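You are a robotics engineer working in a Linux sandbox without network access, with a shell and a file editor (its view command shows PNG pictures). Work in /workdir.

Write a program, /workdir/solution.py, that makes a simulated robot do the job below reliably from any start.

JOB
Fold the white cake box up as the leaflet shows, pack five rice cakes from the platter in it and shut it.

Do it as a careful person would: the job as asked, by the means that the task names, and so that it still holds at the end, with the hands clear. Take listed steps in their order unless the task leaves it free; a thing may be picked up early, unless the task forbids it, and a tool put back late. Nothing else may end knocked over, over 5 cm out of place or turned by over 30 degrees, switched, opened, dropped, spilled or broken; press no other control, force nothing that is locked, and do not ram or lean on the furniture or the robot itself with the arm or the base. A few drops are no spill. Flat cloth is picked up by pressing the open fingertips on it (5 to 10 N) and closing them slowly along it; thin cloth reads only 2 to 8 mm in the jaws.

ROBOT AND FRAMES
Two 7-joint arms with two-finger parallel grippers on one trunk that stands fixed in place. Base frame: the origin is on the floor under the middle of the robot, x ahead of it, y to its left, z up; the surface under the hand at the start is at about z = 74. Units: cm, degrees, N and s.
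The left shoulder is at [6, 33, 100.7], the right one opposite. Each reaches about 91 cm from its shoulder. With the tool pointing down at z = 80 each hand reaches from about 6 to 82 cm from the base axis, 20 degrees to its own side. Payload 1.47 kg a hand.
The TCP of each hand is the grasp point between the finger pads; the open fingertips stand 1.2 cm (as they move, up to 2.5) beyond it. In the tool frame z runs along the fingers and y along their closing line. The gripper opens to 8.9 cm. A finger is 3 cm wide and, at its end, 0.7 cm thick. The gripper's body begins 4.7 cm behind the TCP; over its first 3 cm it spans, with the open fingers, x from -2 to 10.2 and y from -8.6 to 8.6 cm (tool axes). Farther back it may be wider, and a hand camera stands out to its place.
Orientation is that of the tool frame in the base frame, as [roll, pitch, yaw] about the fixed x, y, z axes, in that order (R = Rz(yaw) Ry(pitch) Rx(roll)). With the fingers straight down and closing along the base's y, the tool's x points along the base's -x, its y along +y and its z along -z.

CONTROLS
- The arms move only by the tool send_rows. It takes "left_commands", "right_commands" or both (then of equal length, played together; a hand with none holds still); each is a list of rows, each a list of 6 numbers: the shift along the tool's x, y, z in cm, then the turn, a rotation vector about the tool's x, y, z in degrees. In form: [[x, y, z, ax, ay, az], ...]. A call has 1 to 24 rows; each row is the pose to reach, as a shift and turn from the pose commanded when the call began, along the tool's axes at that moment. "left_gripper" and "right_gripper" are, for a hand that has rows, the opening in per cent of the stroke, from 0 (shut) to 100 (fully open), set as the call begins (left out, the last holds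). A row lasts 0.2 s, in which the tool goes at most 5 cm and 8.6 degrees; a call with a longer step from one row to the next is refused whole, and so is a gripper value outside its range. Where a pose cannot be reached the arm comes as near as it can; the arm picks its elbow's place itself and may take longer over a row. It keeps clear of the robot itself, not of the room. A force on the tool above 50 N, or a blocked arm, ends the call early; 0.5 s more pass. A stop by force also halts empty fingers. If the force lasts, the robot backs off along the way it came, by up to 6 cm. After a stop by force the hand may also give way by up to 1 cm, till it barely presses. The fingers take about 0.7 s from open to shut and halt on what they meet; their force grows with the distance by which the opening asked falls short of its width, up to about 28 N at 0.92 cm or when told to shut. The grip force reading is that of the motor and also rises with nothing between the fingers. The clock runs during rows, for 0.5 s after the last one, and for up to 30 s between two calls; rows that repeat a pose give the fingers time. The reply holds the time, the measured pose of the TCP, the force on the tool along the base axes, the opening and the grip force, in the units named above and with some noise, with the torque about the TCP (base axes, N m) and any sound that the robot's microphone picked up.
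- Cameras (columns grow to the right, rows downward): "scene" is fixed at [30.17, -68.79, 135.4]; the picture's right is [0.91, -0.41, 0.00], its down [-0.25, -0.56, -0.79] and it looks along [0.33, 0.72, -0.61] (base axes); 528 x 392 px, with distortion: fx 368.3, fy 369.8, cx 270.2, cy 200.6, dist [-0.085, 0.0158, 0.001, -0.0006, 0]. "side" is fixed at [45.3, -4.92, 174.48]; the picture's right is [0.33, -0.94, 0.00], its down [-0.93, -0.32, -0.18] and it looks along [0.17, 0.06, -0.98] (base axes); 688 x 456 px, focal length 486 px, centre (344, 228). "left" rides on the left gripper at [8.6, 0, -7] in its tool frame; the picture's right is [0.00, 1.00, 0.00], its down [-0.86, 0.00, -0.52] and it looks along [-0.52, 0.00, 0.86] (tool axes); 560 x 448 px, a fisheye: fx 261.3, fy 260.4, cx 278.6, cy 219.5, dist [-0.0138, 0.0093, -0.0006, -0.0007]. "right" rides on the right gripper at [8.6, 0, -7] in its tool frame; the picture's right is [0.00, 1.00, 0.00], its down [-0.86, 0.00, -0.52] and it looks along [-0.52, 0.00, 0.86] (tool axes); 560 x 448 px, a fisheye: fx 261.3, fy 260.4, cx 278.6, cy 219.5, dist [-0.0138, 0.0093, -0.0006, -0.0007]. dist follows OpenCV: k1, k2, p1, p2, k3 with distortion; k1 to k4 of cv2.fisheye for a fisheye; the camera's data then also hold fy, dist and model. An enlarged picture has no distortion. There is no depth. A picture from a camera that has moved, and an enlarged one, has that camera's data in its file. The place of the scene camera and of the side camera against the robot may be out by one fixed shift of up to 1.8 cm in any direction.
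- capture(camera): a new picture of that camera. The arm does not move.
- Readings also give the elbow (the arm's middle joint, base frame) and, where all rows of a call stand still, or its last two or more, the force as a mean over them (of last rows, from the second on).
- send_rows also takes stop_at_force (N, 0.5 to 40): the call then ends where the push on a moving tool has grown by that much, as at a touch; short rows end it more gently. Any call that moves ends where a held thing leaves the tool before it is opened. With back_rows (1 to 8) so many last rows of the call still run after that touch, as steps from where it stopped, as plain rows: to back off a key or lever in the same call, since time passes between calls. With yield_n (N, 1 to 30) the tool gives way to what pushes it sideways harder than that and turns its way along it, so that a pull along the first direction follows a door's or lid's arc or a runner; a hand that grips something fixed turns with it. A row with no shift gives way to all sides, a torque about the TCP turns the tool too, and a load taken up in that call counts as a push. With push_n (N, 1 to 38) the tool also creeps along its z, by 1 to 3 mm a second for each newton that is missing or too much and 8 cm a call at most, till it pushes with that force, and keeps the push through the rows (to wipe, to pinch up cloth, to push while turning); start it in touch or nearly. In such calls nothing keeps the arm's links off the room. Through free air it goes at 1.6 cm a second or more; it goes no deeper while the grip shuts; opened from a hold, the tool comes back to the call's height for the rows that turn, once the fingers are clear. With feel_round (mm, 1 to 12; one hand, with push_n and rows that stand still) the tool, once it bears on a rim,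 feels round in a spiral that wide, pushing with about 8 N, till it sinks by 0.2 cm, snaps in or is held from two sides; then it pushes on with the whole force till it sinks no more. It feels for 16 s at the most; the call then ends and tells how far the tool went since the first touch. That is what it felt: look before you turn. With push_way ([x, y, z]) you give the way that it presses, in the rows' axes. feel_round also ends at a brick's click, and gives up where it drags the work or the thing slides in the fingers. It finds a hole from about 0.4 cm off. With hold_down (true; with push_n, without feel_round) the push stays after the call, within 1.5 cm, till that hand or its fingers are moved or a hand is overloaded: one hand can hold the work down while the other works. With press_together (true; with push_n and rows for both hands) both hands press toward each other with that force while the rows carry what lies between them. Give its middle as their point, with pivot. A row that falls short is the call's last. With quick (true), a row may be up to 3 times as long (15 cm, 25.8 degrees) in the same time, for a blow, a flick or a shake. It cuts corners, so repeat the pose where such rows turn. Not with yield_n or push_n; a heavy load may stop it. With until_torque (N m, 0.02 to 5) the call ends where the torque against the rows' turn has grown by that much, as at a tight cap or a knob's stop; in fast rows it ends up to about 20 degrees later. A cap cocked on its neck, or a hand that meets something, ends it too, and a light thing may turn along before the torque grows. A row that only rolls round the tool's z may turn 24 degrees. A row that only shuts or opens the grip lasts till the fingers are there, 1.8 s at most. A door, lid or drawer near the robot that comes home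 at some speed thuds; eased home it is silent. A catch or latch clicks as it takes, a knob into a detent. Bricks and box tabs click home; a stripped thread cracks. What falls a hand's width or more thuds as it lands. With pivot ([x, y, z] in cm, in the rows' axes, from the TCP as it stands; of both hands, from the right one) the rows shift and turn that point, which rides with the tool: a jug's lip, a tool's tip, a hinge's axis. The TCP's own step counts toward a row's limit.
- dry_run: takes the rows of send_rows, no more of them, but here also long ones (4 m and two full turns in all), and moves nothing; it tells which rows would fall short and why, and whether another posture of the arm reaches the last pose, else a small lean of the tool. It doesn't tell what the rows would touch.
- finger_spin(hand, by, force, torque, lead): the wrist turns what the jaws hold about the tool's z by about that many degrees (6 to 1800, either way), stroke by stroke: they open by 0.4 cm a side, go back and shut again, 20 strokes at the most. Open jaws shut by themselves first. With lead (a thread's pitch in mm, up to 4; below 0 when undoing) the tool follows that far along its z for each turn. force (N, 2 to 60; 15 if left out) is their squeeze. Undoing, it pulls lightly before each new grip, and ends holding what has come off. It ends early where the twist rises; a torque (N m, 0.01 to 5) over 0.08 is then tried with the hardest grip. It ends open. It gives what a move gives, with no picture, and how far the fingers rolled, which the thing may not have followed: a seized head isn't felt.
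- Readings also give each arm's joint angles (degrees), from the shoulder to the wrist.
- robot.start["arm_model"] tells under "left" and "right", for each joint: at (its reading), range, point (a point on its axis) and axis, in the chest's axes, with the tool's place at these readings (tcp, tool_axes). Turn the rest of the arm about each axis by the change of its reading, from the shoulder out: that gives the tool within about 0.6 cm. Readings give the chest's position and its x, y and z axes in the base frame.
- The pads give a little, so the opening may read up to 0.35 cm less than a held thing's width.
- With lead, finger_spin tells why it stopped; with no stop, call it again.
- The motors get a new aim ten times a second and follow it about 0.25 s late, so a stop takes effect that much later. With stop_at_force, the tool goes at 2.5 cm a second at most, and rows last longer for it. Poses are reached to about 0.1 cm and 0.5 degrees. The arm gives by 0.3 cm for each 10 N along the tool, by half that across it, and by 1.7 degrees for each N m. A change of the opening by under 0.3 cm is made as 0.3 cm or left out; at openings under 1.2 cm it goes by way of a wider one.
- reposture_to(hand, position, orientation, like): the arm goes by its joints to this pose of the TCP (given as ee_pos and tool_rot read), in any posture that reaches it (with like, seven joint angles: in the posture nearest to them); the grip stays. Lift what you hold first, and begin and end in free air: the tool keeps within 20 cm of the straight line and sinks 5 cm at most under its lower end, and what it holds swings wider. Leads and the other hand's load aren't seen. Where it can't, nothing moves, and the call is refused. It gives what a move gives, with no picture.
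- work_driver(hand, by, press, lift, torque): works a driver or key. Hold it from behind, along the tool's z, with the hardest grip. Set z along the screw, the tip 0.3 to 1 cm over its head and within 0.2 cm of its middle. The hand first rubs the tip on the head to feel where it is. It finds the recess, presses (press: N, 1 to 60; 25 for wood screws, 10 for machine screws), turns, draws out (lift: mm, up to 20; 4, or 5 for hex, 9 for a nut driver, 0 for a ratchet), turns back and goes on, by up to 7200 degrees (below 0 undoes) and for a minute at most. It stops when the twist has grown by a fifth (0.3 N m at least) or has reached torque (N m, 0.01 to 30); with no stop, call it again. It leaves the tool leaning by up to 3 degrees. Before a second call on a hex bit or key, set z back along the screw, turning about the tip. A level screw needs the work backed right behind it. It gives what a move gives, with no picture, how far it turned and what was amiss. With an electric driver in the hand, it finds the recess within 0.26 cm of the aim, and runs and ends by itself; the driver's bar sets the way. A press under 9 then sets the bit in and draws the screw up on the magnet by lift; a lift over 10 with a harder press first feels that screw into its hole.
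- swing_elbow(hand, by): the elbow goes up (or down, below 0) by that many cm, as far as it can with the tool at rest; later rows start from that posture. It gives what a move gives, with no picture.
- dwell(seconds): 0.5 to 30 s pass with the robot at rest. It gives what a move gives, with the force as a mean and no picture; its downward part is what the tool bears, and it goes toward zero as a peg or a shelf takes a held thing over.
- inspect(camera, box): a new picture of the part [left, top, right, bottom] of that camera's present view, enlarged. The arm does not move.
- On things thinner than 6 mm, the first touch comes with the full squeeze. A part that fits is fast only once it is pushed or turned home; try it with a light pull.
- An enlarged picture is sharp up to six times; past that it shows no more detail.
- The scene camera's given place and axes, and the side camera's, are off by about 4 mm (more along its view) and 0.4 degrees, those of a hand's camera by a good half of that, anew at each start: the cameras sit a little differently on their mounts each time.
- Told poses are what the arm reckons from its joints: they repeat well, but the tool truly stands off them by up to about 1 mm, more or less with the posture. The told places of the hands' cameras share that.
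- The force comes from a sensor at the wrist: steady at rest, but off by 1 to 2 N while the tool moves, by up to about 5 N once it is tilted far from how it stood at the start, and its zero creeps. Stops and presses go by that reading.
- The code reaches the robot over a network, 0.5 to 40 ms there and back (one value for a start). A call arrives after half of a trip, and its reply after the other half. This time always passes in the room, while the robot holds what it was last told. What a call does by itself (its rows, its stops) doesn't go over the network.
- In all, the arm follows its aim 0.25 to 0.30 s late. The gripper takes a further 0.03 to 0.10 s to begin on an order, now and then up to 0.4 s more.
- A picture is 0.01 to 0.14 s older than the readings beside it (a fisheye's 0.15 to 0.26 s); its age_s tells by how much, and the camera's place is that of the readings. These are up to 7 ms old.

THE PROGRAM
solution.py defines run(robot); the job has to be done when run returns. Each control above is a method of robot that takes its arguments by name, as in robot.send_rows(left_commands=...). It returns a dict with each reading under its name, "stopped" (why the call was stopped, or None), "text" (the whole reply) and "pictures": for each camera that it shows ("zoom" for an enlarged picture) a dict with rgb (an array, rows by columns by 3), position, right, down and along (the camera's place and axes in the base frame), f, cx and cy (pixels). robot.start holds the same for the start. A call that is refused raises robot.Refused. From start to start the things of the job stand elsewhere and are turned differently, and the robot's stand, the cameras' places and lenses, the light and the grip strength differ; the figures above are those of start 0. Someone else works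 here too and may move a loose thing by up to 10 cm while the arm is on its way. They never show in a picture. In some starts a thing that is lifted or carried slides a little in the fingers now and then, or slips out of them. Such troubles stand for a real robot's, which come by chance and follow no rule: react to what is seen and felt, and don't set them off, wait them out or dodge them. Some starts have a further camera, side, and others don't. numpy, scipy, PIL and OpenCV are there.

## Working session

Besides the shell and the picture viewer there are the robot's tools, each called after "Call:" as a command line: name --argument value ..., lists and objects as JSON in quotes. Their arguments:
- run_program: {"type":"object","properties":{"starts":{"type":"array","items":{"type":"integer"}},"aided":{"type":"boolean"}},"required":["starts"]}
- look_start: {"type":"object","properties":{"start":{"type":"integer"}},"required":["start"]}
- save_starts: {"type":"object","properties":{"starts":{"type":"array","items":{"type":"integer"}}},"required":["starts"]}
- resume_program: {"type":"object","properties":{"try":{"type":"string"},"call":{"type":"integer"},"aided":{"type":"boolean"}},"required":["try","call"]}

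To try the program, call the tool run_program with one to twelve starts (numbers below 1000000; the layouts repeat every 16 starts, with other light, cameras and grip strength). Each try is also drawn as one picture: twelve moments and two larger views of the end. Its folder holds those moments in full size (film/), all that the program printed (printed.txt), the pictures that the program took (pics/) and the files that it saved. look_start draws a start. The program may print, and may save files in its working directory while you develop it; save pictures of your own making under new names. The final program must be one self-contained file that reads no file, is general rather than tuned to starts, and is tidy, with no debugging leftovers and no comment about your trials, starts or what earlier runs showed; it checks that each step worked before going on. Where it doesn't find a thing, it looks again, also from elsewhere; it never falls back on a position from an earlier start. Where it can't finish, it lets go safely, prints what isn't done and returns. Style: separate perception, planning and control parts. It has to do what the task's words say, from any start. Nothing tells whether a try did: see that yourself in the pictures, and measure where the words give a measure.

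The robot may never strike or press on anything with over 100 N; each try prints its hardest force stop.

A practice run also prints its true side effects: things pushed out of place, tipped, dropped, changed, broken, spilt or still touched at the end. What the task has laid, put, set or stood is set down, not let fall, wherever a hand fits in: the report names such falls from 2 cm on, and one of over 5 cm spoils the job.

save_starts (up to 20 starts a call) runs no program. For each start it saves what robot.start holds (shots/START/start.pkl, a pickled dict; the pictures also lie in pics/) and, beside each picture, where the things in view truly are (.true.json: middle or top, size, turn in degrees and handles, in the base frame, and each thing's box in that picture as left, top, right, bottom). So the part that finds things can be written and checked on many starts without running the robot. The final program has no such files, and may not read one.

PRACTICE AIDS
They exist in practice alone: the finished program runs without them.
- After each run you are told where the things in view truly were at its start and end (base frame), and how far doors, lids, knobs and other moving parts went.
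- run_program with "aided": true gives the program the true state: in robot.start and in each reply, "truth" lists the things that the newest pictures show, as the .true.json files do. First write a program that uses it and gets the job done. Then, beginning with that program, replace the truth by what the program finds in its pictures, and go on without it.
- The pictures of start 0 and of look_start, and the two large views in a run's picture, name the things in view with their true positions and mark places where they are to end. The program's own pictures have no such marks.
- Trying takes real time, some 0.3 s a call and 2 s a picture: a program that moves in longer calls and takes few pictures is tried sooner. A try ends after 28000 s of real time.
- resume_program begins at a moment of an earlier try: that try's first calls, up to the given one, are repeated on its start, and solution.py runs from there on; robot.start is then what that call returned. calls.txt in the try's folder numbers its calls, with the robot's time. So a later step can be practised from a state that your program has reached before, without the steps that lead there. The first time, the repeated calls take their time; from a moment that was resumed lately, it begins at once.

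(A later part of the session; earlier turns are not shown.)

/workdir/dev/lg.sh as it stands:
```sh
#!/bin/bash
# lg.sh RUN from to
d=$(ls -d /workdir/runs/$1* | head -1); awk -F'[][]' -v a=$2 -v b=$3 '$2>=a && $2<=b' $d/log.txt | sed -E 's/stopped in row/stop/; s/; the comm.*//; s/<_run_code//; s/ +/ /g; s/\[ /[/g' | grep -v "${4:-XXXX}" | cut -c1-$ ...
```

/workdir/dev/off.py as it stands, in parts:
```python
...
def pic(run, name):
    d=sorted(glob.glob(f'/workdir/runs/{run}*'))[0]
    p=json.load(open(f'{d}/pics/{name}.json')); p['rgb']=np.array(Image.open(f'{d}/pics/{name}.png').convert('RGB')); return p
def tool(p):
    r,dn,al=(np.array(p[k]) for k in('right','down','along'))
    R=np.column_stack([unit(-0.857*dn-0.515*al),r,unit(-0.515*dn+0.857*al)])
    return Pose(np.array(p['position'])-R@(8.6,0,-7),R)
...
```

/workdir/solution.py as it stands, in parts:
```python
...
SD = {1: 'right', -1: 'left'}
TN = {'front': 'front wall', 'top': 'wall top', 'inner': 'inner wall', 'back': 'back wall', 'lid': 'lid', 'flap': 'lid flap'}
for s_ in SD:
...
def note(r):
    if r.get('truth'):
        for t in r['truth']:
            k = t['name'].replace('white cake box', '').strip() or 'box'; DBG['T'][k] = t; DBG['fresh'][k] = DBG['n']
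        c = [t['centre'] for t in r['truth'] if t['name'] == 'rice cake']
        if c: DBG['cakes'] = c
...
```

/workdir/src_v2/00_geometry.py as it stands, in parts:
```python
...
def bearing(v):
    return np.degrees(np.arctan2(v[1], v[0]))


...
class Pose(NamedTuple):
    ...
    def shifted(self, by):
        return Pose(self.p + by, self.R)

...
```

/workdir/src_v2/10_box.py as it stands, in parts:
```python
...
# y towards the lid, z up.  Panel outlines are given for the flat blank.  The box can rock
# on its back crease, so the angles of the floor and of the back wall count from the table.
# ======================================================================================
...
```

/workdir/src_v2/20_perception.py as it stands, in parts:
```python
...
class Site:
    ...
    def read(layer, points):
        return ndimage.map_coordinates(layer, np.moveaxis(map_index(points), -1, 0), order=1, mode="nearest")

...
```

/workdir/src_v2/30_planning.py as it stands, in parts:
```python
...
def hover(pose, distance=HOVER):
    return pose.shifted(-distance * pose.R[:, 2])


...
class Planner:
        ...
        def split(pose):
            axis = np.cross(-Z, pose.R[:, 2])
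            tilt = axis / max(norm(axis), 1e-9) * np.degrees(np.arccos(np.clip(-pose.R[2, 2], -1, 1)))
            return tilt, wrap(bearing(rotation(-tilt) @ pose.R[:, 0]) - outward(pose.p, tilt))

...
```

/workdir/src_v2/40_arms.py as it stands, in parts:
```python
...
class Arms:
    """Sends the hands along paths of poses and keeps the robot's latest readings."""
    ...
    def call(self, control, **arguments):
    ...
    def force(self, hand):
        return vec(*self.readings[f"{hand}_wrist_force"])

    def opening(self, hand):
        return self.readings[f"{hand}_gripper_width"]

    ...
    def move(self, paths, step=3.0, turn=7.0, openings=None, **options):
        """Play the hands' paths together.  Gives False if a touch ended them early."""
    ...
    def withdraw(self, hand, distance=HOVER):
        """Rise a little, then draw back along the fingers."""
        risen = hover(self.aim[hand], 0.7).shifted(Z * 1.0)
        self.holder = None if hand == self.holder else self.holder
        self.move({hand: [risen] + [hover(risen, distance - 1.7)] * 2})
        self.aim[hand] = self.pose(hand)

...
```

```bash
cd /workdir && W=190 bash dev/lg.sh 076 206 237 "route\|travel" | cut -c1-190 | tail -22; W=190 bash dev/lg.sh 076 289 331 "route"
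```

```text
[211] descend<take_wall l p[8.96 -0.02 11.41] F[0.6 0.4 -0.4] w4.0/0.0 
[212] feel<descend l p[8.94 -0.03 4.35] F[0.4 0.4 -0.3] w4.0/0.0 
[213] take_wall<bring_to l p[8.63 -0.08 4.51] F[0.9 0.5 -0.2] w0.28/24.9 
[214] bring_to<fold_back l p[12.13 -8.71 4.5 ] F[0.4 0.1 -0.5] w0.28/25.0 
[215] grip<bring_to l p[8.71 -0.04 4.5 ] F[0.6 0.3 -0.4] w4.0/0.0 
[216] withdraw<disengage l p[8.67 -0.01 11.48] F[0.6 0.5 -0.7] w4.0/0.0 
[218] look moved 0.06 0.72/60 [46.97 -2.97 165.07] err [0.1 0.1 0.1] true [46.9, -3.1, 74.2] 165.0 tilt 0
[222] look moved 0.19 0.69/68 [47.02 -3.1 164.85] err [0.1 -0. -0.2] true [46.9, -3.1, 74.2] 165.0 tilt 0
[223] descend<take_wall l p[9.02 -6.63 9.16] F[0.7 2.3 0.8] w4.0/0.1 
[224] feel<descend l p[9.01 -1.68 4.16] F[0.6 2. 1.1] w4.0/0.1 
[225] take_wall<rock l p[8.67 -1.73 4.19] F[0.5 2. 0.6] w0.28/24.8 
[226] rock<fold_back l p[8.66 7.6 10.94] F[0.9 -1.5 2.1] w0.28/25.3 back=64 TILT 64 
[227] rock<fold_back l p[8.66 12.25 10.23] F[2.6 -1.6 3.8] w0.32/25.0 back=90 e++=90 TILT 90 
[228] wait<rock l p[8.65 12.24 10.23] F[2.4 -1.2 4. ] w0.32/24.7 r p[-7.26 38.28 26.22] F[0. 1. -0.5] w0.0/21.7 TILT 90 
[229] rock<fold_back l p[8.69 2.26 9.02] F[0.7 0.4 0.3] w0.28/24.3 back=39 e++=87 TILT 34 
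[230] grip<rock l p[8.69 2.26 9.02] F[0.4 0.7 -0.3] w4.0/0.1 TILT 38 
[231] withdraw<disengage l p[8.67 1.13 15.88] F[0.6 0.3 -0.4] w4.0/0.0 TILT 38 
[237] look moved 0.23 0.94/9 [46.97 -3.29 164.64] err [0.1 0.4 -0.4] true [46.5, -5.0, 79.2] 165.0 tilt 38
[237] fold floor=38 clear 210 true 
[237] === done 8 err [0. 0.1 -0.4] true [46.5, -5.0, 79.2] 165.0 tilt 38 belief floor=38 front=90 top=79 inner=98 s+=89 e++=86 e+-=88 s-=91 e-+=85 e--=87 true front=90 top=81 inner=98 back=3
[237] === step 9 fold in the right wing
[237] team left ('wing', 1) 2.7
[289] look moved 0.13 0.76/40 [47.38 -3.39 165.24] err [-0.1 0.1 0.2] true [47.0, -5.1, 79.1] 165.0 tilt 38
[289] fold w-=100 clear 29 true w-=97
[289] === done 10 err [-0.1 0.1 0.2] true [47.0, -5.1, 79.1] 165.0 tilt 38 belief floor=38 front=90 top=79 inner=98 s+=91 w+=95 e++=87 e+-=88 s-=89 w-=100 e-+=86 e--=87 true front=90 top=81 
[289] === step 11 fold in the flap
[289] team right flap 1.7
[290] travel<go_to r p[-6.58 38.16 26.19] F[0.1 1.1 -0.3] w6.0/0.0 TILT 38 
[291] travel<go_to l p[3.4 17.62 20.93] F[1.3 0.7 0.5] w0.0/21.6 TILT 38 
[292] travel<go_to l p[0.01 13.55 9.76] F[0.6 1.2 0. ] w0.0/21.7 TILT 38 
[293] travel<go_to r p[0.06 30.64 10.16] F[0.1 1.3 -0.2] w6.0/0.0 TILT 38 
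[295] look moved 0.16 0.78/33 [47.32 -3.52 165.29] err [-0.1 0. 0.3] true [47.0, -5.1, 79.1] 165.0 tilt 38
[296] descend<hold_down l p[-0.08 13.59 9.81] F[0.5 1.5 0.1] w0.0/21.4 TILT 38 
[297] feel<descend l p[-0.04 16.79 3.53] F[0.6 1.2 0.3] w0.0/21.8 TILT 38 
[298] press<hold_down l p[-0.09 16.82 3.32] F[4.9 -1.3 10.9] w0.0/22.3 TILT 38 
[299] press<hold_down l p[-0.13 16.85 3.3 ] F[8.3 -4.2 20. ] w0.0/21.9 TILT 38 
[300] press<hold_down l p[-0.15 16.86 3.3 ] F[10.4 -5.7 24.8] w0.0/21.3 TILT 38 
[302] look moved 0.07 0.76/17 [47.33 -3.59 165.26] err [-0.1 -0. 0.3] true [47.0, -5.2, 79.2] 165.0 tilt 38
[303] descend<engage r p[-0.02 30.71 10.12] F[-0. 1.3 -0.1] w6.0/0.1 H25 TILT 38 
[304] feel<descend r p[0.06 30.1 3.13] F[0.1 1.1 -0.1] w6.0/0.1 H24 TILT 38 
[305] lift_edge<fold_by_edge r p[-0.03 30.09 2.51] F[1.9 2.8 6.8] w6.08/2.0 H24 TILT 38 
[306] lift_edge<fold_by_edge r p[-0.13 28.96 2.41] F[-0.8 20.7 8. ] w6.44/11.7 H24 TILT 38 
[307] lift_edge<fold_by_edge r p[-0.07 27.52 5.41] F[0.6 14.1 8.2] w6.28/8.4 H24 flap=48 TILT 38 
[308] fold_by_edge<fold_lid_part r p[-0. 29.94 2.57] F[0.6 1.2 0.5] w6.0/0.0 H24 flap=20 TILT 38 
[309] fold_by_edge<fold_lid_part r p[0. 26.02 4.37] F[0.2 4.7 1.4] w6.08/2.0 H24 flap=78 TILT 38 
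[310] fold_by_edge<fold_lid_part r p[-0.05 26.11 5.54] F[0.6 4.6 1.1] w2.52/1.7 H24 flap=110 TILT 38 
[311] wait<fold_by_edge l p[-0.33 16.83 3.28] F[7.8 -5.2 23.5] w0.0/22.0 r p[-0.07 26.09 5.52] F[-0. 4.3 0.8] w2.52/1.3 TILT 38 
[312] fold_by_edge<fold_lid_part r p[-0.01 29.44 4.7 ] F[0.2 1.1 -0.2] w2.48/0.1 H24 flap=65 TILT 38 
[313] withdraw<disengage r p[0.04 29.9 11.67] F[0.6 1.4 -0.2] w2.48/0.1 H23 TILT 38 
[314] withdraw<disengage l p[-0.08 14.07 8.01] F[0.4 1.5 -0.1] w0.0/22.0 TILT 38 
[316] look moved 0.43 0.71/23 [47.71 -3.51 164.66] err [-0.1 0. -0.3] true [47.4, -5.1, 79.1] 165.0 tilt 38
[316] fold flap=65 clear 38 true flap=65
[316] === done 11 err [-0.1 0. -0.3] true [47.4, -5.1, 79.1] 165.0 tilt 38 belief floor=37 front=90 top=79 inner=98 flap=65 s+=90 w+=94 e++=85 e+-=88 s-=89 w-=99 e-+=86 e--=87 true front=90 
[316] === step 12 set the box on its floor, with the lid up
[317] travel<go_to l p[7.87 7.03 15.16] F[0.8 -0.5 -1.4] w4.0/0.2 TILT 38 
[318] travel<go_to l p[8.99 6.03 15.55] F[0.8 0.1 -1.6] w4.0/0.1 TILT 38 
[319] travel<go_to r p[-6.72 38.13 26.14] F[0.3 1.1 0. ] w2.48/0.1 TILT 38 
[321] look moved 0.12 0.60/43 [47.73 -3.42 164.54] err [-0.1 0.1 -0.5] true [47.4, -5.1, 79.1] 165.0 tilt 38
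[322] descend<take_wall l p[8.97 5.98 15.57] F[1.2 -0.2 -1.8] w4.0/0.1 TILT 38 
[323] feel<descend l p[8.96 3.56 9.03] F[1. -0.2 -1.3] w4.0/0.0 TILT 38 
[324] take_wall<rock l p[8.68 3.62 8.99] F[0.9 -0.1 -1.1] w0.28/25.1 TILT 38 
[325] rock<set_upright l p[8.61 -0.86 4.47] F[1. 2.3 3.9] w0.32/25.0 
[326] grip<rock l p[8.62 -0.88 4.46] F[0.3 1.5 0. ] w4.0/0.1 
[327] withdraw<disengage l p[8.69 -2.94 10.9 ] F[0.3 1.1 0. ] w4.0/0.0 
[328] travel<go_to l p[2.55 -25.63 30.2 ] F[0.4 0.4 -0.6] w4.0/0.0 
[329] travel<go_to r p[-8.57 14.82 30.15] F[0.2 1.5 -0.3] w2.48/0.0 
[331] look moved 0.31 0.74/59 [47.93 -3.19 164.59] err [0.1 0.1 0.6] true [47.8, -3.3, 74.1] 164.0 tilt 0
[331] fold back=40 lid=-3 clear 22 true back=38
[331] === done 12 err [0.1 0.1 0.6] true [47.8, -3.3, 74.1] 164.0 tilt 0 belief front=90 top=79 inner=98 back=40 lid=-3 flap=65 s+=90 w+=95 e++=87 e+-=88 s-=90 w-=98 e-+=86 e--=85 true front
[331] === step 13 pack cake 1
```

```bash
cd /workdir && cat src/00_geometry.py src/10_box.py src/15_arm.py src/20_perception.py src/30_planning.py src/40_arms.py > solution.py && cat >> solution.py <<'EOF'

def run(robot):
    arms = Arms(robot)
    def show(tag, r):
        t = {x['name'].replace('white cake box', '').strip() or 'box': x for x in r.get('truth', [])}
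        print(tag, arms.pose('left').p, arms.force('left'), 'tilt', t.get('box', {}).get('tilt'), {k: v.get('now') for k, v in t.items() if k in ('back wall', 'lid', 'lid flap')})
    show('start', robot.start)
    risen = hover(arms.aim['left'], 0.7).shifted(Z * 1.0)
    for k, pose in enumerate([risen] + [hover(risen, d) for d in (1, 2, 3, 4, 5.3)]):
        arms.move({'left': [pose] * 2}, 0.3); show(k, arms.readings)
        show('  dwell', arms.call('dwell', seconds=2))
EOF
```

```text
(no output)
```

Call:
resume_program --try "075_start250" --call 336 --aided true

```text
start 250: the program ran to its end; ended at 756 s after 12 calls; force stops 1, the hardest at 50 N; side effects: none; picture: runs/077_start250/film.png
truly, at the start (base frame, cm): white cake box middle [53.0, 7.5, 74.1], turned 122.0 degrees; rice cake middle [55.4, 42.7, 76.1], turned 16.0 degrees; white cake box inside top [52.9, 7.4, 74.3], turned 122.0 degrees; rice cake middle [44.7, 35.1, 76.1], turned 175.0 degrees; rice cake middle [57.8, 34.9, 76.1], turned -51.0 degrees; rice cake middle [47.3, 42.8, 76.1], turned 108.0 degrees; rice cake middle [51.2, 30.2, 76.1], turned -118.0 degrees; white cake box back wall middle [44.1, 1.8, 74.1], turned to -0.0 degrees (shut 90.0, open 0.0); white cake box left back ear middle [50.1, -7.5, 74.1], turned to 0.0 degrees (shut 90.0, open 0.0); white cake box lid middle [35.6, -3.6, 74.1], turned to 0.0 degrees (shut 90.0, open 0.0); white cake box left side middle [59.0, -1.9, 74.1], turned to -0.0 degrees (shut 90.0, open 0.0); white cake box right back ear middle [38.2, 11.2, 74.1], turned to 0.0 degrees (shut 90.0, open 0.0); white cake box left lid wing middle [40.7, -12.2, 74.1], turned to 0.0 degrees (shut 90.0, open 0.0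); white cake box right side middle [47.1, 16.8, 74.1], turned to -0.0 degrees (shut 90.0, open 0.0); white cake box right lid wing middle [30.0, 4.7, 74.1], turned to 0.0 degrees (shut 90.0, open 0.0); white cake box front wall middle [62.0, 13.1, 74.1], turned to -0.0 degrees (shut 90.0, open 0.0)
truly, at the end (base frame, cm): white cake box middle [46.2, -6.6, 79.0], turned 164.0 degrees; rice cake middle [55.4, 42.7, 76.1], turned 16.0 degrees; white cake box inside top [46.2, -6.8, 79.0], turned 164.0 degrees; rice cake middle [44.7, 35.1, 76.1], turned 175.0 degrees; rice cake middle [57.8, 34.9, 76.1], turned -51.0 degrees; rice cake middle [47.3, 42.8, 76.1], turned 108.0 degrees; rice cake middle [51.2, 30.2, 76.1], turned -118.0 degrees; white cake box back wall middle [43.7, -15.2, 74.1], turned to 36.1 degrees (shut 90.0, open 0.0); white cake box lid flap middle [38.7, -32.9, 76.4], turned to 66.2 degrees (shut 90.0, open 0.0); white cake box right back ear middle [38.3, -12.6, 76.2], turned to 84.6 degrees (shut 90.0, open 0.0); white cake box left back ear middle [49.8, -15.8, 76.2], turned to 86.6 degrees (shut 90.0, open 0.0); white cake box lid middle [41.0, -24.9, 74.4], turned to 1.5 degrees (shut 90.0, open 0.0); white cake box right lid wing middle [33.1, -22.9, 76.2], turned to 92.6 degrees (shut 90.0, open 0.0); white cake box left lid wing middle [48.6, -27.3, 76.2], turned to 96.9 degrees (shut 90.0, open 0.0); white cake box right side middle [37.5, -5.6, 80.9], turned to 89.3 degrees (shut 90.0, open 0.0); white cake box left side middle [54.2, -10.4, 80.9], turned to 88.8 degrees (shut 90.0, open 0.0)
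truly, parts that move: white cake box back wall turns from 90 (shut) to 0 (open) degrees: -0 at the start, -0.1 to 88.5 on the way, 36.1 at the end; white cake box left back ear turns from 90 (shut) to 0 (open) degrees: 0 at the start, -17.9 to 148 on the way, 86.6 at the end; white cake box lid turns from 90 (shut) to 0 (open) degrees: 0 at the start, -0.3 to 3.5 on the way, 1.5 at the end; white cake box left side turns from 90 (shut) to 0 (open) degrees: -0 at the start, -0 to 142.5 on the way, 88.8 at the end; white cake box right back ear turns from 90 (shut) to 0 (open) degrees: 0 at the start, -20 to 147.7 on the way, 84.6 at the end; white cake box left lid wing turns from 90 (shut) to 0 (open) degrees: 0 at the start, 0 to 162.5 on the way, 96.9 at the end; white cake box right side turns from 90 (shut) to 0 (open) degrees: -0 at the start, -0 to 143.3 on the way, 89.3 at the end; white cake box right lid wing turns from 90 (shut) to 0 (open) degrees: 0 at the start, 0 to 156.1 on the way, 92.6 at the end
start [ 42.14 -21.47  77.09] [-5.   6.9 23.7] tilt 38 {'lid': 1.3, 'back wall': 36.4, 'lid flap': 66.2}
0 [ 41.87 -21.14  77.15] [-0.6 -2.3  2.2] tilt 38 {'lid': 1.3, 'back wall': 36.4, 'lid flap': 66.2}
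  dwell [ 41.87 -21.13  77.14] [-0.6 -2.7  2.8] tilt 38 {'lid': 1.3, 'back wall': 36.4, 'lid flap': 66.2}
1 [ 41.93 -20.62  77.9 ] [-1.1 -1.4  0. ] tilt 36 {'lid': 1.5, 'back wall': 36.1, 'lid flap': 66.2}
  dwell [ 41.93 -20.63  77.91] [-1.1 -1.7  0. ] tilt 36 {'lid': 1.5, 'back wall': 36.1, 'lid flap': 66.2}
2 [ 42.1  -20.22  78.79] [-0.9 -1.2  0.2] tilt 36 {'lid': 1.5, 'back wall': 36.1, 'lid flap': 66.2}
  dwell [ 42.09 -20.24  78.78] [-1.1 -0.9  0.1] tilt 36 {'lid': 1.5, 'back wall': 36.1, 'lid flap': 66.2}
3 [ 42.16 -19.79  79.74] [-1.  -1.2  0.4] tilt 36 {'back wall': 36.1, 'lid': 1.5, 'lid flap': 66.2}
  dwell [ 42.17 -19.79  79.73] [-1.1 -1.4  0.4] tilt 36 {'back wall': 36.1, 'lid': 1.5, 'lid flap': 66.2}
4 [ 42.31 -19.36  80.62] [-0.9 -1.2 -0.1] tilt 36 {'back wall': 36.1, 'lid': 1.5, 'lid flap': 66.2}
  dwell [ 42.32 -19.35  80.63] [-1.  -1.1  0.1] tilt 36 {'back wall': 36.1, 'lid': 1.5, 'lid flap': 66.2}
5 [ 42.51 -18.81  81.77] [-1.1 -1.3  0.1] tilt 36 {'back wall': 36.1, 'lid flap': 66.2, 'lid': 1.5}
  dwell [ 42.5  -18.82  81.77] [-1.1 -1.2  0. ] tilt 36 {'back wall': 36.1, 'lid flap': 66.2, 'lid': 1.5}
```

```bash
cd /workdir && cat src/00_geometry.py src/10_box.py src/15_arm.py src/20_perception.py src/30_planning.py src/40_arms.py > solution.py && cat >> solution.py <<'EOF'

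def run(robot):
    arms = Arms(robot)
    def show(tag, r):
        t = {x['name'].replace('white cake box', '').strip() or 'box': x for x in r.get('truth', [])}
        print(tag, arms.pose('left').p, arms.force('left'), 'tilt', t.get('box', {}).get('tilt'), {k: v.get('now') for k, v in t.items() if k in ('back wall', 'lid', 'lid flap')})
    arms.aim['left'] = arms.aim['left'].shifted(-0.8 * Z)
    arms.withdraw('left'); show('fast', arms.readings)
    for _ in range(3): show('  dwell', arms.call('dwell', seconds=0.5))
EOF
```

```text
(no output)
```

Call:
resume_program --try "075_start250" --call 337 --aided true

```text
start 250: the program ran to its end; ended at 736 s after 4 calls; force stops 0; side effects: cake box flap is still touched; picture: runs/078_start250/film.png
truly, at the start (base frame, cm): white cake box middle [53.0, 7.5, 74.1], turned 122.0 degrees; rice cake middle [55.4, 42.7, 76.1], turned 16.0 degrees; white cake box inside top [52.9, 7.4, 74.3], turned 122.0 degrees; rice cake middle [44.7, 35.1, 76.1], turned 175.0 degrees; rice cake middle [57.8, 34.9, 76.1], turned -51.0 degrees; rice cake middle [47.3, 42.8, 76.1], turned 108.0 degrees; rice cake middle [51.2, 30.2, 76.1], turned -118.0 degrees; white cake box back wall middle [44.1, 1.8, 74.1], turned to -0.0 degrees (shut 90.0, open 0.0); white cake box left back ear middle [50.1, -7.5, 74.1], turned to 0.0 degrees (shut 90.0, open 0.0); white cake box lid middle [35.6, -3.6, 74.1], turned to 0.0 degrees (shut 90.0, open 0.0); white cake box left side middle [59.0, -1.9, 74.1], turned to -0.0 degrees (shut 90.0, open 0.0); white cake box right back ear middle [38.2, 11.2, 74.1], turned to 0.0 degrees (shut 90.0, open 0.0); white cake box left lid wing middle [40.7, -12.2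, 74.1], turned to 0.0 degrees (shut 90.0, open 0.0); white cake box right side middle [47.1, 16.8, 74.1], turned to -0.0 degrees (shut 90.0, open 0.0); white cake box right lid wing middle [30.0, 4.7, 74.1], turned to 0.0 degrees (shut 90.0, open 0.0); white cake box front wall middle [62.0, 13.1, 74.1], turned to -0.0 degrees (shut 90.0, open 0.0)
truly, at the end (base frame, cm): white cake box middle [46.5, -5.6, 77.2], turned 164.0 degrees; rice cake middle [55.4, 42.7, 76.1], turned 16.0 degrees; white cake box inside top [46.5, -5.8, 77.3], turned 164.0 degrees; rice cake middle [44.7, 35.1, 76.1], turned 175.0 degrees; rice cake middle [57.8, 34.9, 76.1], turned -51.0 degrees; rice cake middle [47.3, 42.8, 76.1], turned 108.0 degrees; rice cake middle [51.2, 30.2, 76.1], turned -118.0 degrees; white cake box lid flap middle [38.9, -31.9, 81.0], turned to 65.9 degrees (shut 90.0, open 0.0); white cake box lid middle [41.1, -24.5, 77.2], turned to 1.5 degrees (shut 90.0, open 0.0); white cake box right back ear middle [38.4, -12.0, 76.4], turned to 84.5 degrees (shut 90.0, open 0.0); white cake box back wall middle [43.8, -15.1, 74.7], turned to 35.1 degrees (shut 90.0, open 0.0); white cake box left back ear middle [50.0, -15.3, 76.5], turned to 86.6 degrees (shut 90.0, open 0.0); white cake box left lid wing middle [48.8, -26.5, 79.0], turned to 96.9 degrees (shut 90.0, open 0.0); white cake box right lid wing middle [33.3, -22.1, 79.0], turned to 92.6 degrees (shut 90.0, open 0.0); white cake box right side middle [37.9, -4.1, 79.4], turned to 89.2 degrees (shut 90.0, open 0.0); white cake box left side middle [54.6, -8.9, 79.4], turned to 88.8 degrees (shut 90.0, open 0.0)
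truly, parts that move: white cake box back wall turns from 90 (shut) to 0 (open) degrees: -0 at the start, -0 to 36.4 on the way, 35.1 at the end; white cake box left back ear turns from 90 (shut) to 0 (open) degrees: 0 at the start, 0 to 86.6 on the way, 86.6 at the end; white cake box lid turns from 90 (shut) to 0 (open) degrees: 0 at the start, 0 to 1.5 on the way, 1.5 at the end; white cake box left side turns from 90 (shut) to 0 (open) degrees: -0 at the start, -0 to 88.8 on the way, 88.8 at the end; white cake box right back ear turns from 90 (shut) to 0 (open) degrees: 0 at the start, 0 to 84.7 on the way, 84.5 at the end; white cake box left lid wing turns from 90 (shut) to 0 (open) degrees: 0 at the start, 0 to 96.9 on the way, 96.9 at the end; white cake box right side turns from 90 (shut) to 0 (open) degrees: -0 at the start, -0 to 89.3 on the way, 89.2 at the end; white cake box right lid wing turns from 90 (shut) to 0 (open) degrees: 0 at the start, 0 to 92.6 on the way, 92.6 at the end
fast [ 43.23 -16.09  88.15] [-0.9 -1.5 -0.1] tilt 22 {'lid flap': 65.9, 'lid': 1.5, 'back wall': 35.1}
  dwell [ 43.23 -16.11  88.11] [-0.9 -1.4 -0.2] tilt 22 {'lid flap': 65.9, 'lid': 1.5, 'back wall': 35.1}
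  dwell [ 43.23 -16.11  88.12] [-0.9 -1.6 -0.1] tilt 22 {'lid flap': 65.9, 'lid': 1.5, 'back wall': 35.1}
  dwell [ 43.23 -16.11  88.12] [-1.  -1.5  0.1] tilt 22 {'lid flap': 65.9, 'lid': 1.5, 'back wall': 35.1}
```

```bash
cd /workdir && cat > dev/seq.py <<'EOF'
"""seq.py RUN from to : calls of a final-build run, with the hands' places at its pictures"""
exec(open('/workdir/dev/off.py').read())
R,a,b=sys.argv[1],int(sys.argv[2]),int(sys.argv[3]); d=sorted(glob.glob(f'/workdir/runs/{R}*'))[0]
calls=[l.split() for l in open(d+'/calls.txt')]
caps=[c for c in calls if c[3]=='capture']
pics=sorted(p.split('/')[-1][:-4] for p in glob.glob(d+'/pics/*.png'))
m=dict(zip([c[0] for c in caps][::-1],pics[::-1]))
for c in calls[a:b]:
    if c[0] in m:
        t=tool(pic(R,m[c[0]])); print(c[0],m[c[0]],t.p.round(0),'cam %.0f lean %.0f'%(bearing(t.R[:,0]),np.degrees(np.arccos(-t.R[2,2]))),end='\n' if 'right' in m[c[0]] else ' ')
    else: print(c[0],c[1],c[3][:2],end='|')
EOF
python3 dev/seq.py 075_start250 118 165; grep -l "passed its limit" runs/0[5-7]*/log.txt | while read f; do echo $f; grep -B4 -m1 "passed its limit" $f | cut -c1-200; done | tail -40
```

```text
119 148_right [ 56. -10.  85.] cam -106 lean 0
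120 259.2 se|121 263.9 se|122 266.7 se|123 153_left [50. -3. 83.] cam -15 lean 27 124 154_right [ 30. -21.  85.] cam -105 lean 0
125 267.9 se|126 271.4 se|127 272.8 se|128 274.2 se|129 275.3 se|130 161_left [49. -7. 76.] cam -15 lean 27 131 162_right [ 30. -21.  85.] cam -105 lean 0
132 276.4 se|133 280.0 se|134 284.6 se|135 285.4 se|136 286.9 se|137 288.5 se|138 290.0 se|139 292.8 se|140 296.9 se|141 173_left [ 52.  22. 104.] cam 0 lean 0 142 174_right [ 52. -20. 104.] cam 0 lean 0
143 301.3 se|144 304.9 se|145 177_left [50. -4. 83.] cam -14 lean 27 146 178_right [ 59. -29.  85.] cam -104 lean 0
147 306.0 se|148 309.6 se|149 311.0 se|150 312.3 se|151 313.5 se|152 314.6 se|153 186_left [50. -7. 76.] cam -14 lean 27 154 187_right [ 59. -29.  85.] cam -104 lean 0
155 315.8 se|156 319.4 se|157 323.9 se|158 325.4 se|159 327.2 se|160 328.0 se|161 337.5 dw|162 338.8 se|163 340.2 se|164 198_left [50. -4. 81.] cam -14 lean 27 165 199_right [ 54. -18.  85.] cam -104 lean 0
[142]     descend<engage r p[-14.97  12.29  11.39] F[-0.   0.1  0.2] w4.16/0.1  
[143]     feel<descend r p[-14.97  12.29   4.41] F[0.1 0.4 0.2] w4.16/0.1  
[144]     fold_ear<_run_code r p[-6.73  4.    4.36] F[-3.   3.2 -0.5] w4.24/2.5 s-=92 e-+=134 
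[145]     fold_ear<_run_code r p[-6.81  3.8   4.45] F[-0.2 -0.8  0.7] w3.29/0.7 e-+=147 !! stopped in row 2 (left hand): the force on the tool passed its limit at 50 N (the readings are from after the
runs/058_start1/log.txt
[103]     press<engage l p[0.39 5.63 2.41] F[ 5.8 -5.  18.4] w0.0/23.0  
[105]   look moved 0.37 0.61/28 [ 53.41 -12.35 165.06] err [-0.1 -0.4  0.1] true [53.5, -12.0, 74.1] 165.0 tilt 0
[106]     descend<engage r p[-15.04 -12.31  11.45] F[ 0.1 -0.2  0.2] w4.2/0.1  
[107]     feel<descend r p[-15.12 -12.29   4.44] F[-0.1 -0.3  0.2] w4.2/0.0  
[108]     fold_ear<_run_code r p[-6.45 -6.54  4.62] F[-0.9 -0.9  0.7] w4.32/0.0 s+=70 s-=128 e--=1 !! stopped in row 19 (left hand): the force on the tool passed its limit at 50 N (the readings are fr
runs/058_start6/log.txt
[20]     feel<descend l p[11.49  0.09  3.21] F[-0.1 -0.   0.3] w6.01/0.0  
[21]     lift_edge<fold_by_edge l p[11.41  0.05  2.32] F[-0.4  0.1  1. ] w6.01/0.0  
[22]     lift_edge<fold_by_edge l p[11.39  0.05  2.31] F[0.4 0.7 1.9] w6.01/0.2  
[23]     lift_edge<fold_by_edge l p[11.37  0.04  2.3 ] F[1.1 1.1 3.7] w6.05/1.3  
[24]     lift_edge<fold_by_edge l p[10.23 -0.05  2.22] F[0.9 0.7 1.7] w6.05/0.8  !! stopped in row 5 (right hand): the force on the tool passed its limit at 50 N (the readings are from after the stop)
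runs/059_start2/log.txt
[23]     feel<descend l p[-11.51   0.     3.14] F[ 0.1  0.4 -0.1] w6.0/0.1 H28  
[24]     lift_edge<fold_by_edge l p[-11.34   0.05   2.37] F[0.2 0.4 1.6] w6.0/0.4 H29  
[25]     lift_edge<fold_by_edge l p[-11.33   0.05   2.35] F[-0.1  0.3  3.8] w6.0/0.9 H29  
[26]     lift_edge<fold_by_edge l p[-10.42   0.05   2.21] F[-16.6  -0.5   7.6] w6.39/10.3 H28  
[27]     lift_edge<fold_by_edge l p[-10.33   0.02   2.22] F[0.9 0.2 1.3] w6.03/0.3 H0  !! stopped in row 2 (right hand): the force on the tool passed its limit at 50 N (the readings are from after the
runs/065_start12/log.txt
[318]     press<engage l p[-0.21 -0.91  2.72] F[ 6.9 -3.  17.5] w0.0/15.7  
[320]   look moved 0.19 0.69/83 [ 48.09  -3.37 164.19] err [ 0.1 -0.2  0.2] true [48.0, -3.2, 74.1] 164.0 tilt 0
[321]     descend<engage r p[ 0.03 29.29 10.8 ] F[ 0.3 -0.2 -0.8] w5.48/0.1 H18  
[322]     feel<descend r p[ 0.09 29.23  3.88] F[-0.  -0.3 -0.4] w5.48/0.1 H18  
[323]     lift_lid<_run_code r p[-0.   29.1   4.01] F[-0.1 -0.3 -0.2] w0.28/17.6 H0 flap=84 !! stopped in row 3 (left hand): the force on the tool passed its limit at 50 N (the readings are from after
runs/065_start14/log.txt
[313]     press<engage l p[-0.07 -0.91  2.77] F[ 5.8 -4.6 18.4] w0.0/22.2  
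[315]   look moved 0.14 0.72/84 [ 47.94  -3.26 164.58] err [ 0.1 -0.1  0.6] true [47.8, -3.2, 74.1] 164.0 tilt 0
[316]     descend<engage r p[ 0.04 29.29 10.82] F[-0.5  0.3 -0.1] w5.44/0.1 H19  
[317]     feel<descend r p[ 0.05 29.34  3.77] F[-0.5  0.1 -0.2] w5.44/0.1 H18  
[318]     lift_lid<_run_code r p[-0.01 29.01  4.03] F[-0.4 -0.1  0.5] w0.28/25.0 H1 flap=84 !! stopped in row 3 (left hand): the force on the tool passed its limit at 50 N (the readings are from after
runs/066_start2/log.txt
[24]     lift_edge<fold_by_edge l p[-11.33  -0.05   2.36] F[0.2 0.5 1.1] w6.0/0.1 H24  
[25]     lift_edge<fold_by_edge l p[-11.33  -0.05   2.36] F[0.2 1.1 2. ] w6.0/0.2 H24  
[26]     lift_edge<fold_by_edge l p[-11.32  -0.06   2.34] F[-0.1  0.7  4.5] w6.03/1.0 H24  
[27]     lift_edge<fold_by_edge l p[-10.31   0.01   2.21] F[-15.2  -0.9   8.5] w6.33/10.0 H24  
[28]     lift_edge<fold_by_edge l p[-10.14  -0.12   2.33] F[ 1.1 -0.4  1.8] w6.0/0.0 H1  !! stopped in row 3 (right hand): the force on the tool passed its limit at 50 N (the readings are from after t
```

```bash
cd /workdir && cat src/00_geometry.py src/10_box.py src/15_arm.py src/20_perception.py src/30_planning.py src/40_arms.py > solution.py && cat >> solution.py <<'EOF'

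def run(robot):
    arms = Arms(robot)
    def show(tag, r):
        print(tag, r.get('stopped'), [l for l in r['text'].split('\n') if not l.startswith(('clock','left_','right_','chest','truth'))][:3], 'L', arms.pose('left').p, arms.force('left'), 'R', arms.pose('right').p, arms.force('right'), arms.opening('right'))
    show('start', robot.start)
    show('dwell', arms.call('dwell', seconds=0.5))
    show('still', arms.call('send_rows', right_commands=[[0]*6]*2))
    show('grip', arms.call('send_rows', right_commands=[[0]*6]*2, right_gripper=3.34/8.9*100))
EOF
```

```text
(no output)
```

Call:
resume_program --try "075_start250" --call 134

```text
start 250: the program ran to its end; ended at 288 s after 3 calls; force stops 0; side effects: cake box is still touched; cake box right side is still touched; cake box right back ear is still touched; picture: runs/079_start250/film.png
truly, at the start (base frame, cm): white cake box middle [53.0, 7.5, 74.1], turned 122.0 degrees; rice cake middle [55.4, 42.7, 76.1], turned 16.0 degrees; white cake box inside top [52.9, 7.4, 74.3], turned 122.0 degrees; rice cake middle [44.7, 35.1, 76.1], turned 175.0 degrees; rice cake middle [57.8, 34.9, 76.1], turned -51.0 degrees; rice cake middle [47.3, 42.8, 76.1], turned 108.0 degrees; rice cake middle [51.2, 30.2, 76.1], turned -118.0 degrees; white cake box back wall middle [44.1, 1.8, 74.1], turned to -0.0 degrees (shut 90.0, open 0.0); white cake box left back ear middle [50.1, -7.5, 74.1], turned to 0.0 degrees (shut 90.0, open 0.0); white cake box lid middle [35.6, -3.6, 74.1], turned to 0.0 degrees (shut 90.0, open 0.0); white cake box left side middle [59.0, -1.9, 74.1], turned to -0.0 degrees (shut 90.0, open 0.0); white cake box right back ear middle [38.2, 11.2,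 74.1], turned to 0.0 degrees (shut 90.0, open 0.0); white cake box left lid wing middle [40.7, -12.2, 74.1], turned to 0.0 degrees (shut 90.0, open 0.0); white cake box right side middle [47.1, 16.8, 74.1], turned to -0.0 degrees (shut 90.0, open 0.0); white cake box right lid wing middle [30.0, 4.7, 74.1], turned to 0.0 degrees (shut 90.0, open 0.0); white cake box front wall middle [62.0, 13.1, 74.1], turned to -0.0 degrees (shut 90.0, open 0.0)
truly, at the end (base frame, cm): white cake box middle [48.0, -12.4, 74.1], turned 165.0 degrees; rice cake middle [55.4, 42.7, 76.1], turned 16.0 degrees; white cake box inside top [48.0, -12.6, 74.3], turned 165.0 degrees; rice cake middle [44.7, 35.1, 76.1], turned 175.0 degrees; rice cake middle [57.8, 34.9, 76.1], turned -51.0 degrees; rice cake middle [47.3, 42.8, 76.1], turned 108.0 degrees; rice cake middle [51.2, 30.2, 76.1], turned -118.0 degrees; white cake box right back ear middle [39.7, -16.0, 76.5], turned to 146.8 degrees (shut 90.0, open 0.0); white cake box right side middle [39.8, -10.2, 76.6], turned to 91.9 degrees (shut 90.0, open 0.0); white cake box front wall middle [50.8, -2.2, 74.2], turned to 0.1 degrees (shut 90.0, open 0.0); white cake box right front ear middle [44.6, -3.3, 76.5], turned to 87.6 degrees (shut 90.0, open 0.0); white cake box left front ear middle [55.9, -6.2, 76.8], turned to 86.4 degrees (shut 90.0, open 0.0); white cake box wall top middle [51.5, 0.4, 74.2], turned to 0.0 degrees (shut 90.0, open 0.0); white cake box inner wall middle [52.1, 3.0, 74.2], turned to 0.0 degrees (shut 90.0, open 0.0); white cake box back wall middle [45.3, -22.6, 74.1], turned to 0.0 degrees (shut 90.0, open 0.0); white cake box left side middle [56.6, -14.7, 76.6], turned to 84.5 degrees (shut 90.0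, open 0.0)
truly, parts that move: white cake box back wall turns from 90 (shut) to 0 (open) degrees: -0 at the start, -0.1 to 0.2 on the way, 0 at the end; white cake box left back ear turns from 90 (shut) to 0 (open) degrees: 0 at the start, -17.9 to 0 on the way, -6 at the end; white cake box lid turns from 90 (shut) to 0 (open) degrees: 0 at the start, -0.1 to 0 on the way, -0 at the end; white cake box left side turns from 90 (shut) to 0 (open) degrees: -0 at the start, -0 to 142.5 on the way, 84.5 at the end; white cake box right back ear turns from 90 (shut) to 0 (open) degrees: 0 at the start, -20 to 146.8 on the way, 146.8 at the end; white cake box left lid wing turns from 90 (shut) to 0 (open) degrees: 0 at the start, 0 to 0 on the way, 0 at the end; white cake box right side turns from 90 (shut) to 0 (open) degrees: -0 at the start, -0 to 143.3 on the way, 91.9 at the end; white cake box right lid wing turns from 90 (shut) to 0 (open) degrees: 0 at the start, 0 to 0.1 on the way, 0.1 at the end
start None ["right joints allow a turn about the tool's z of: [40.0, -350.0]"] L [49.41 -6.74 76.53] [-3.8  1.7 16.7] R [ 40.35 -14.49  78.27] [-0.7 -1.3 -0.3] 4.2
dwell None [] L [49.41 -6.74 76.53] [-4.3  2.1 17.3] R [ 40.36 -14.5   78.28] [ 0.   0.  -0.1] 4.24
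still None ["right joints allow a turn about the tool's z of: [40.0, -350.0]"] L [49.41 -6.74 76.53] [-4.   2.2 17.2] R [ 40.36 -14.51  78.28] [ 0.5 -0.1  0. ] 4.24
grip None ["right joints allow a turn about the tool's z of: [40.0, -350.0]"] L [49.47 -6.78 76.52] [-2.6  0.7 16.3] R [ 40.16 -14.42  78.31] [-3.5  1.3  2. ] 3.32
```

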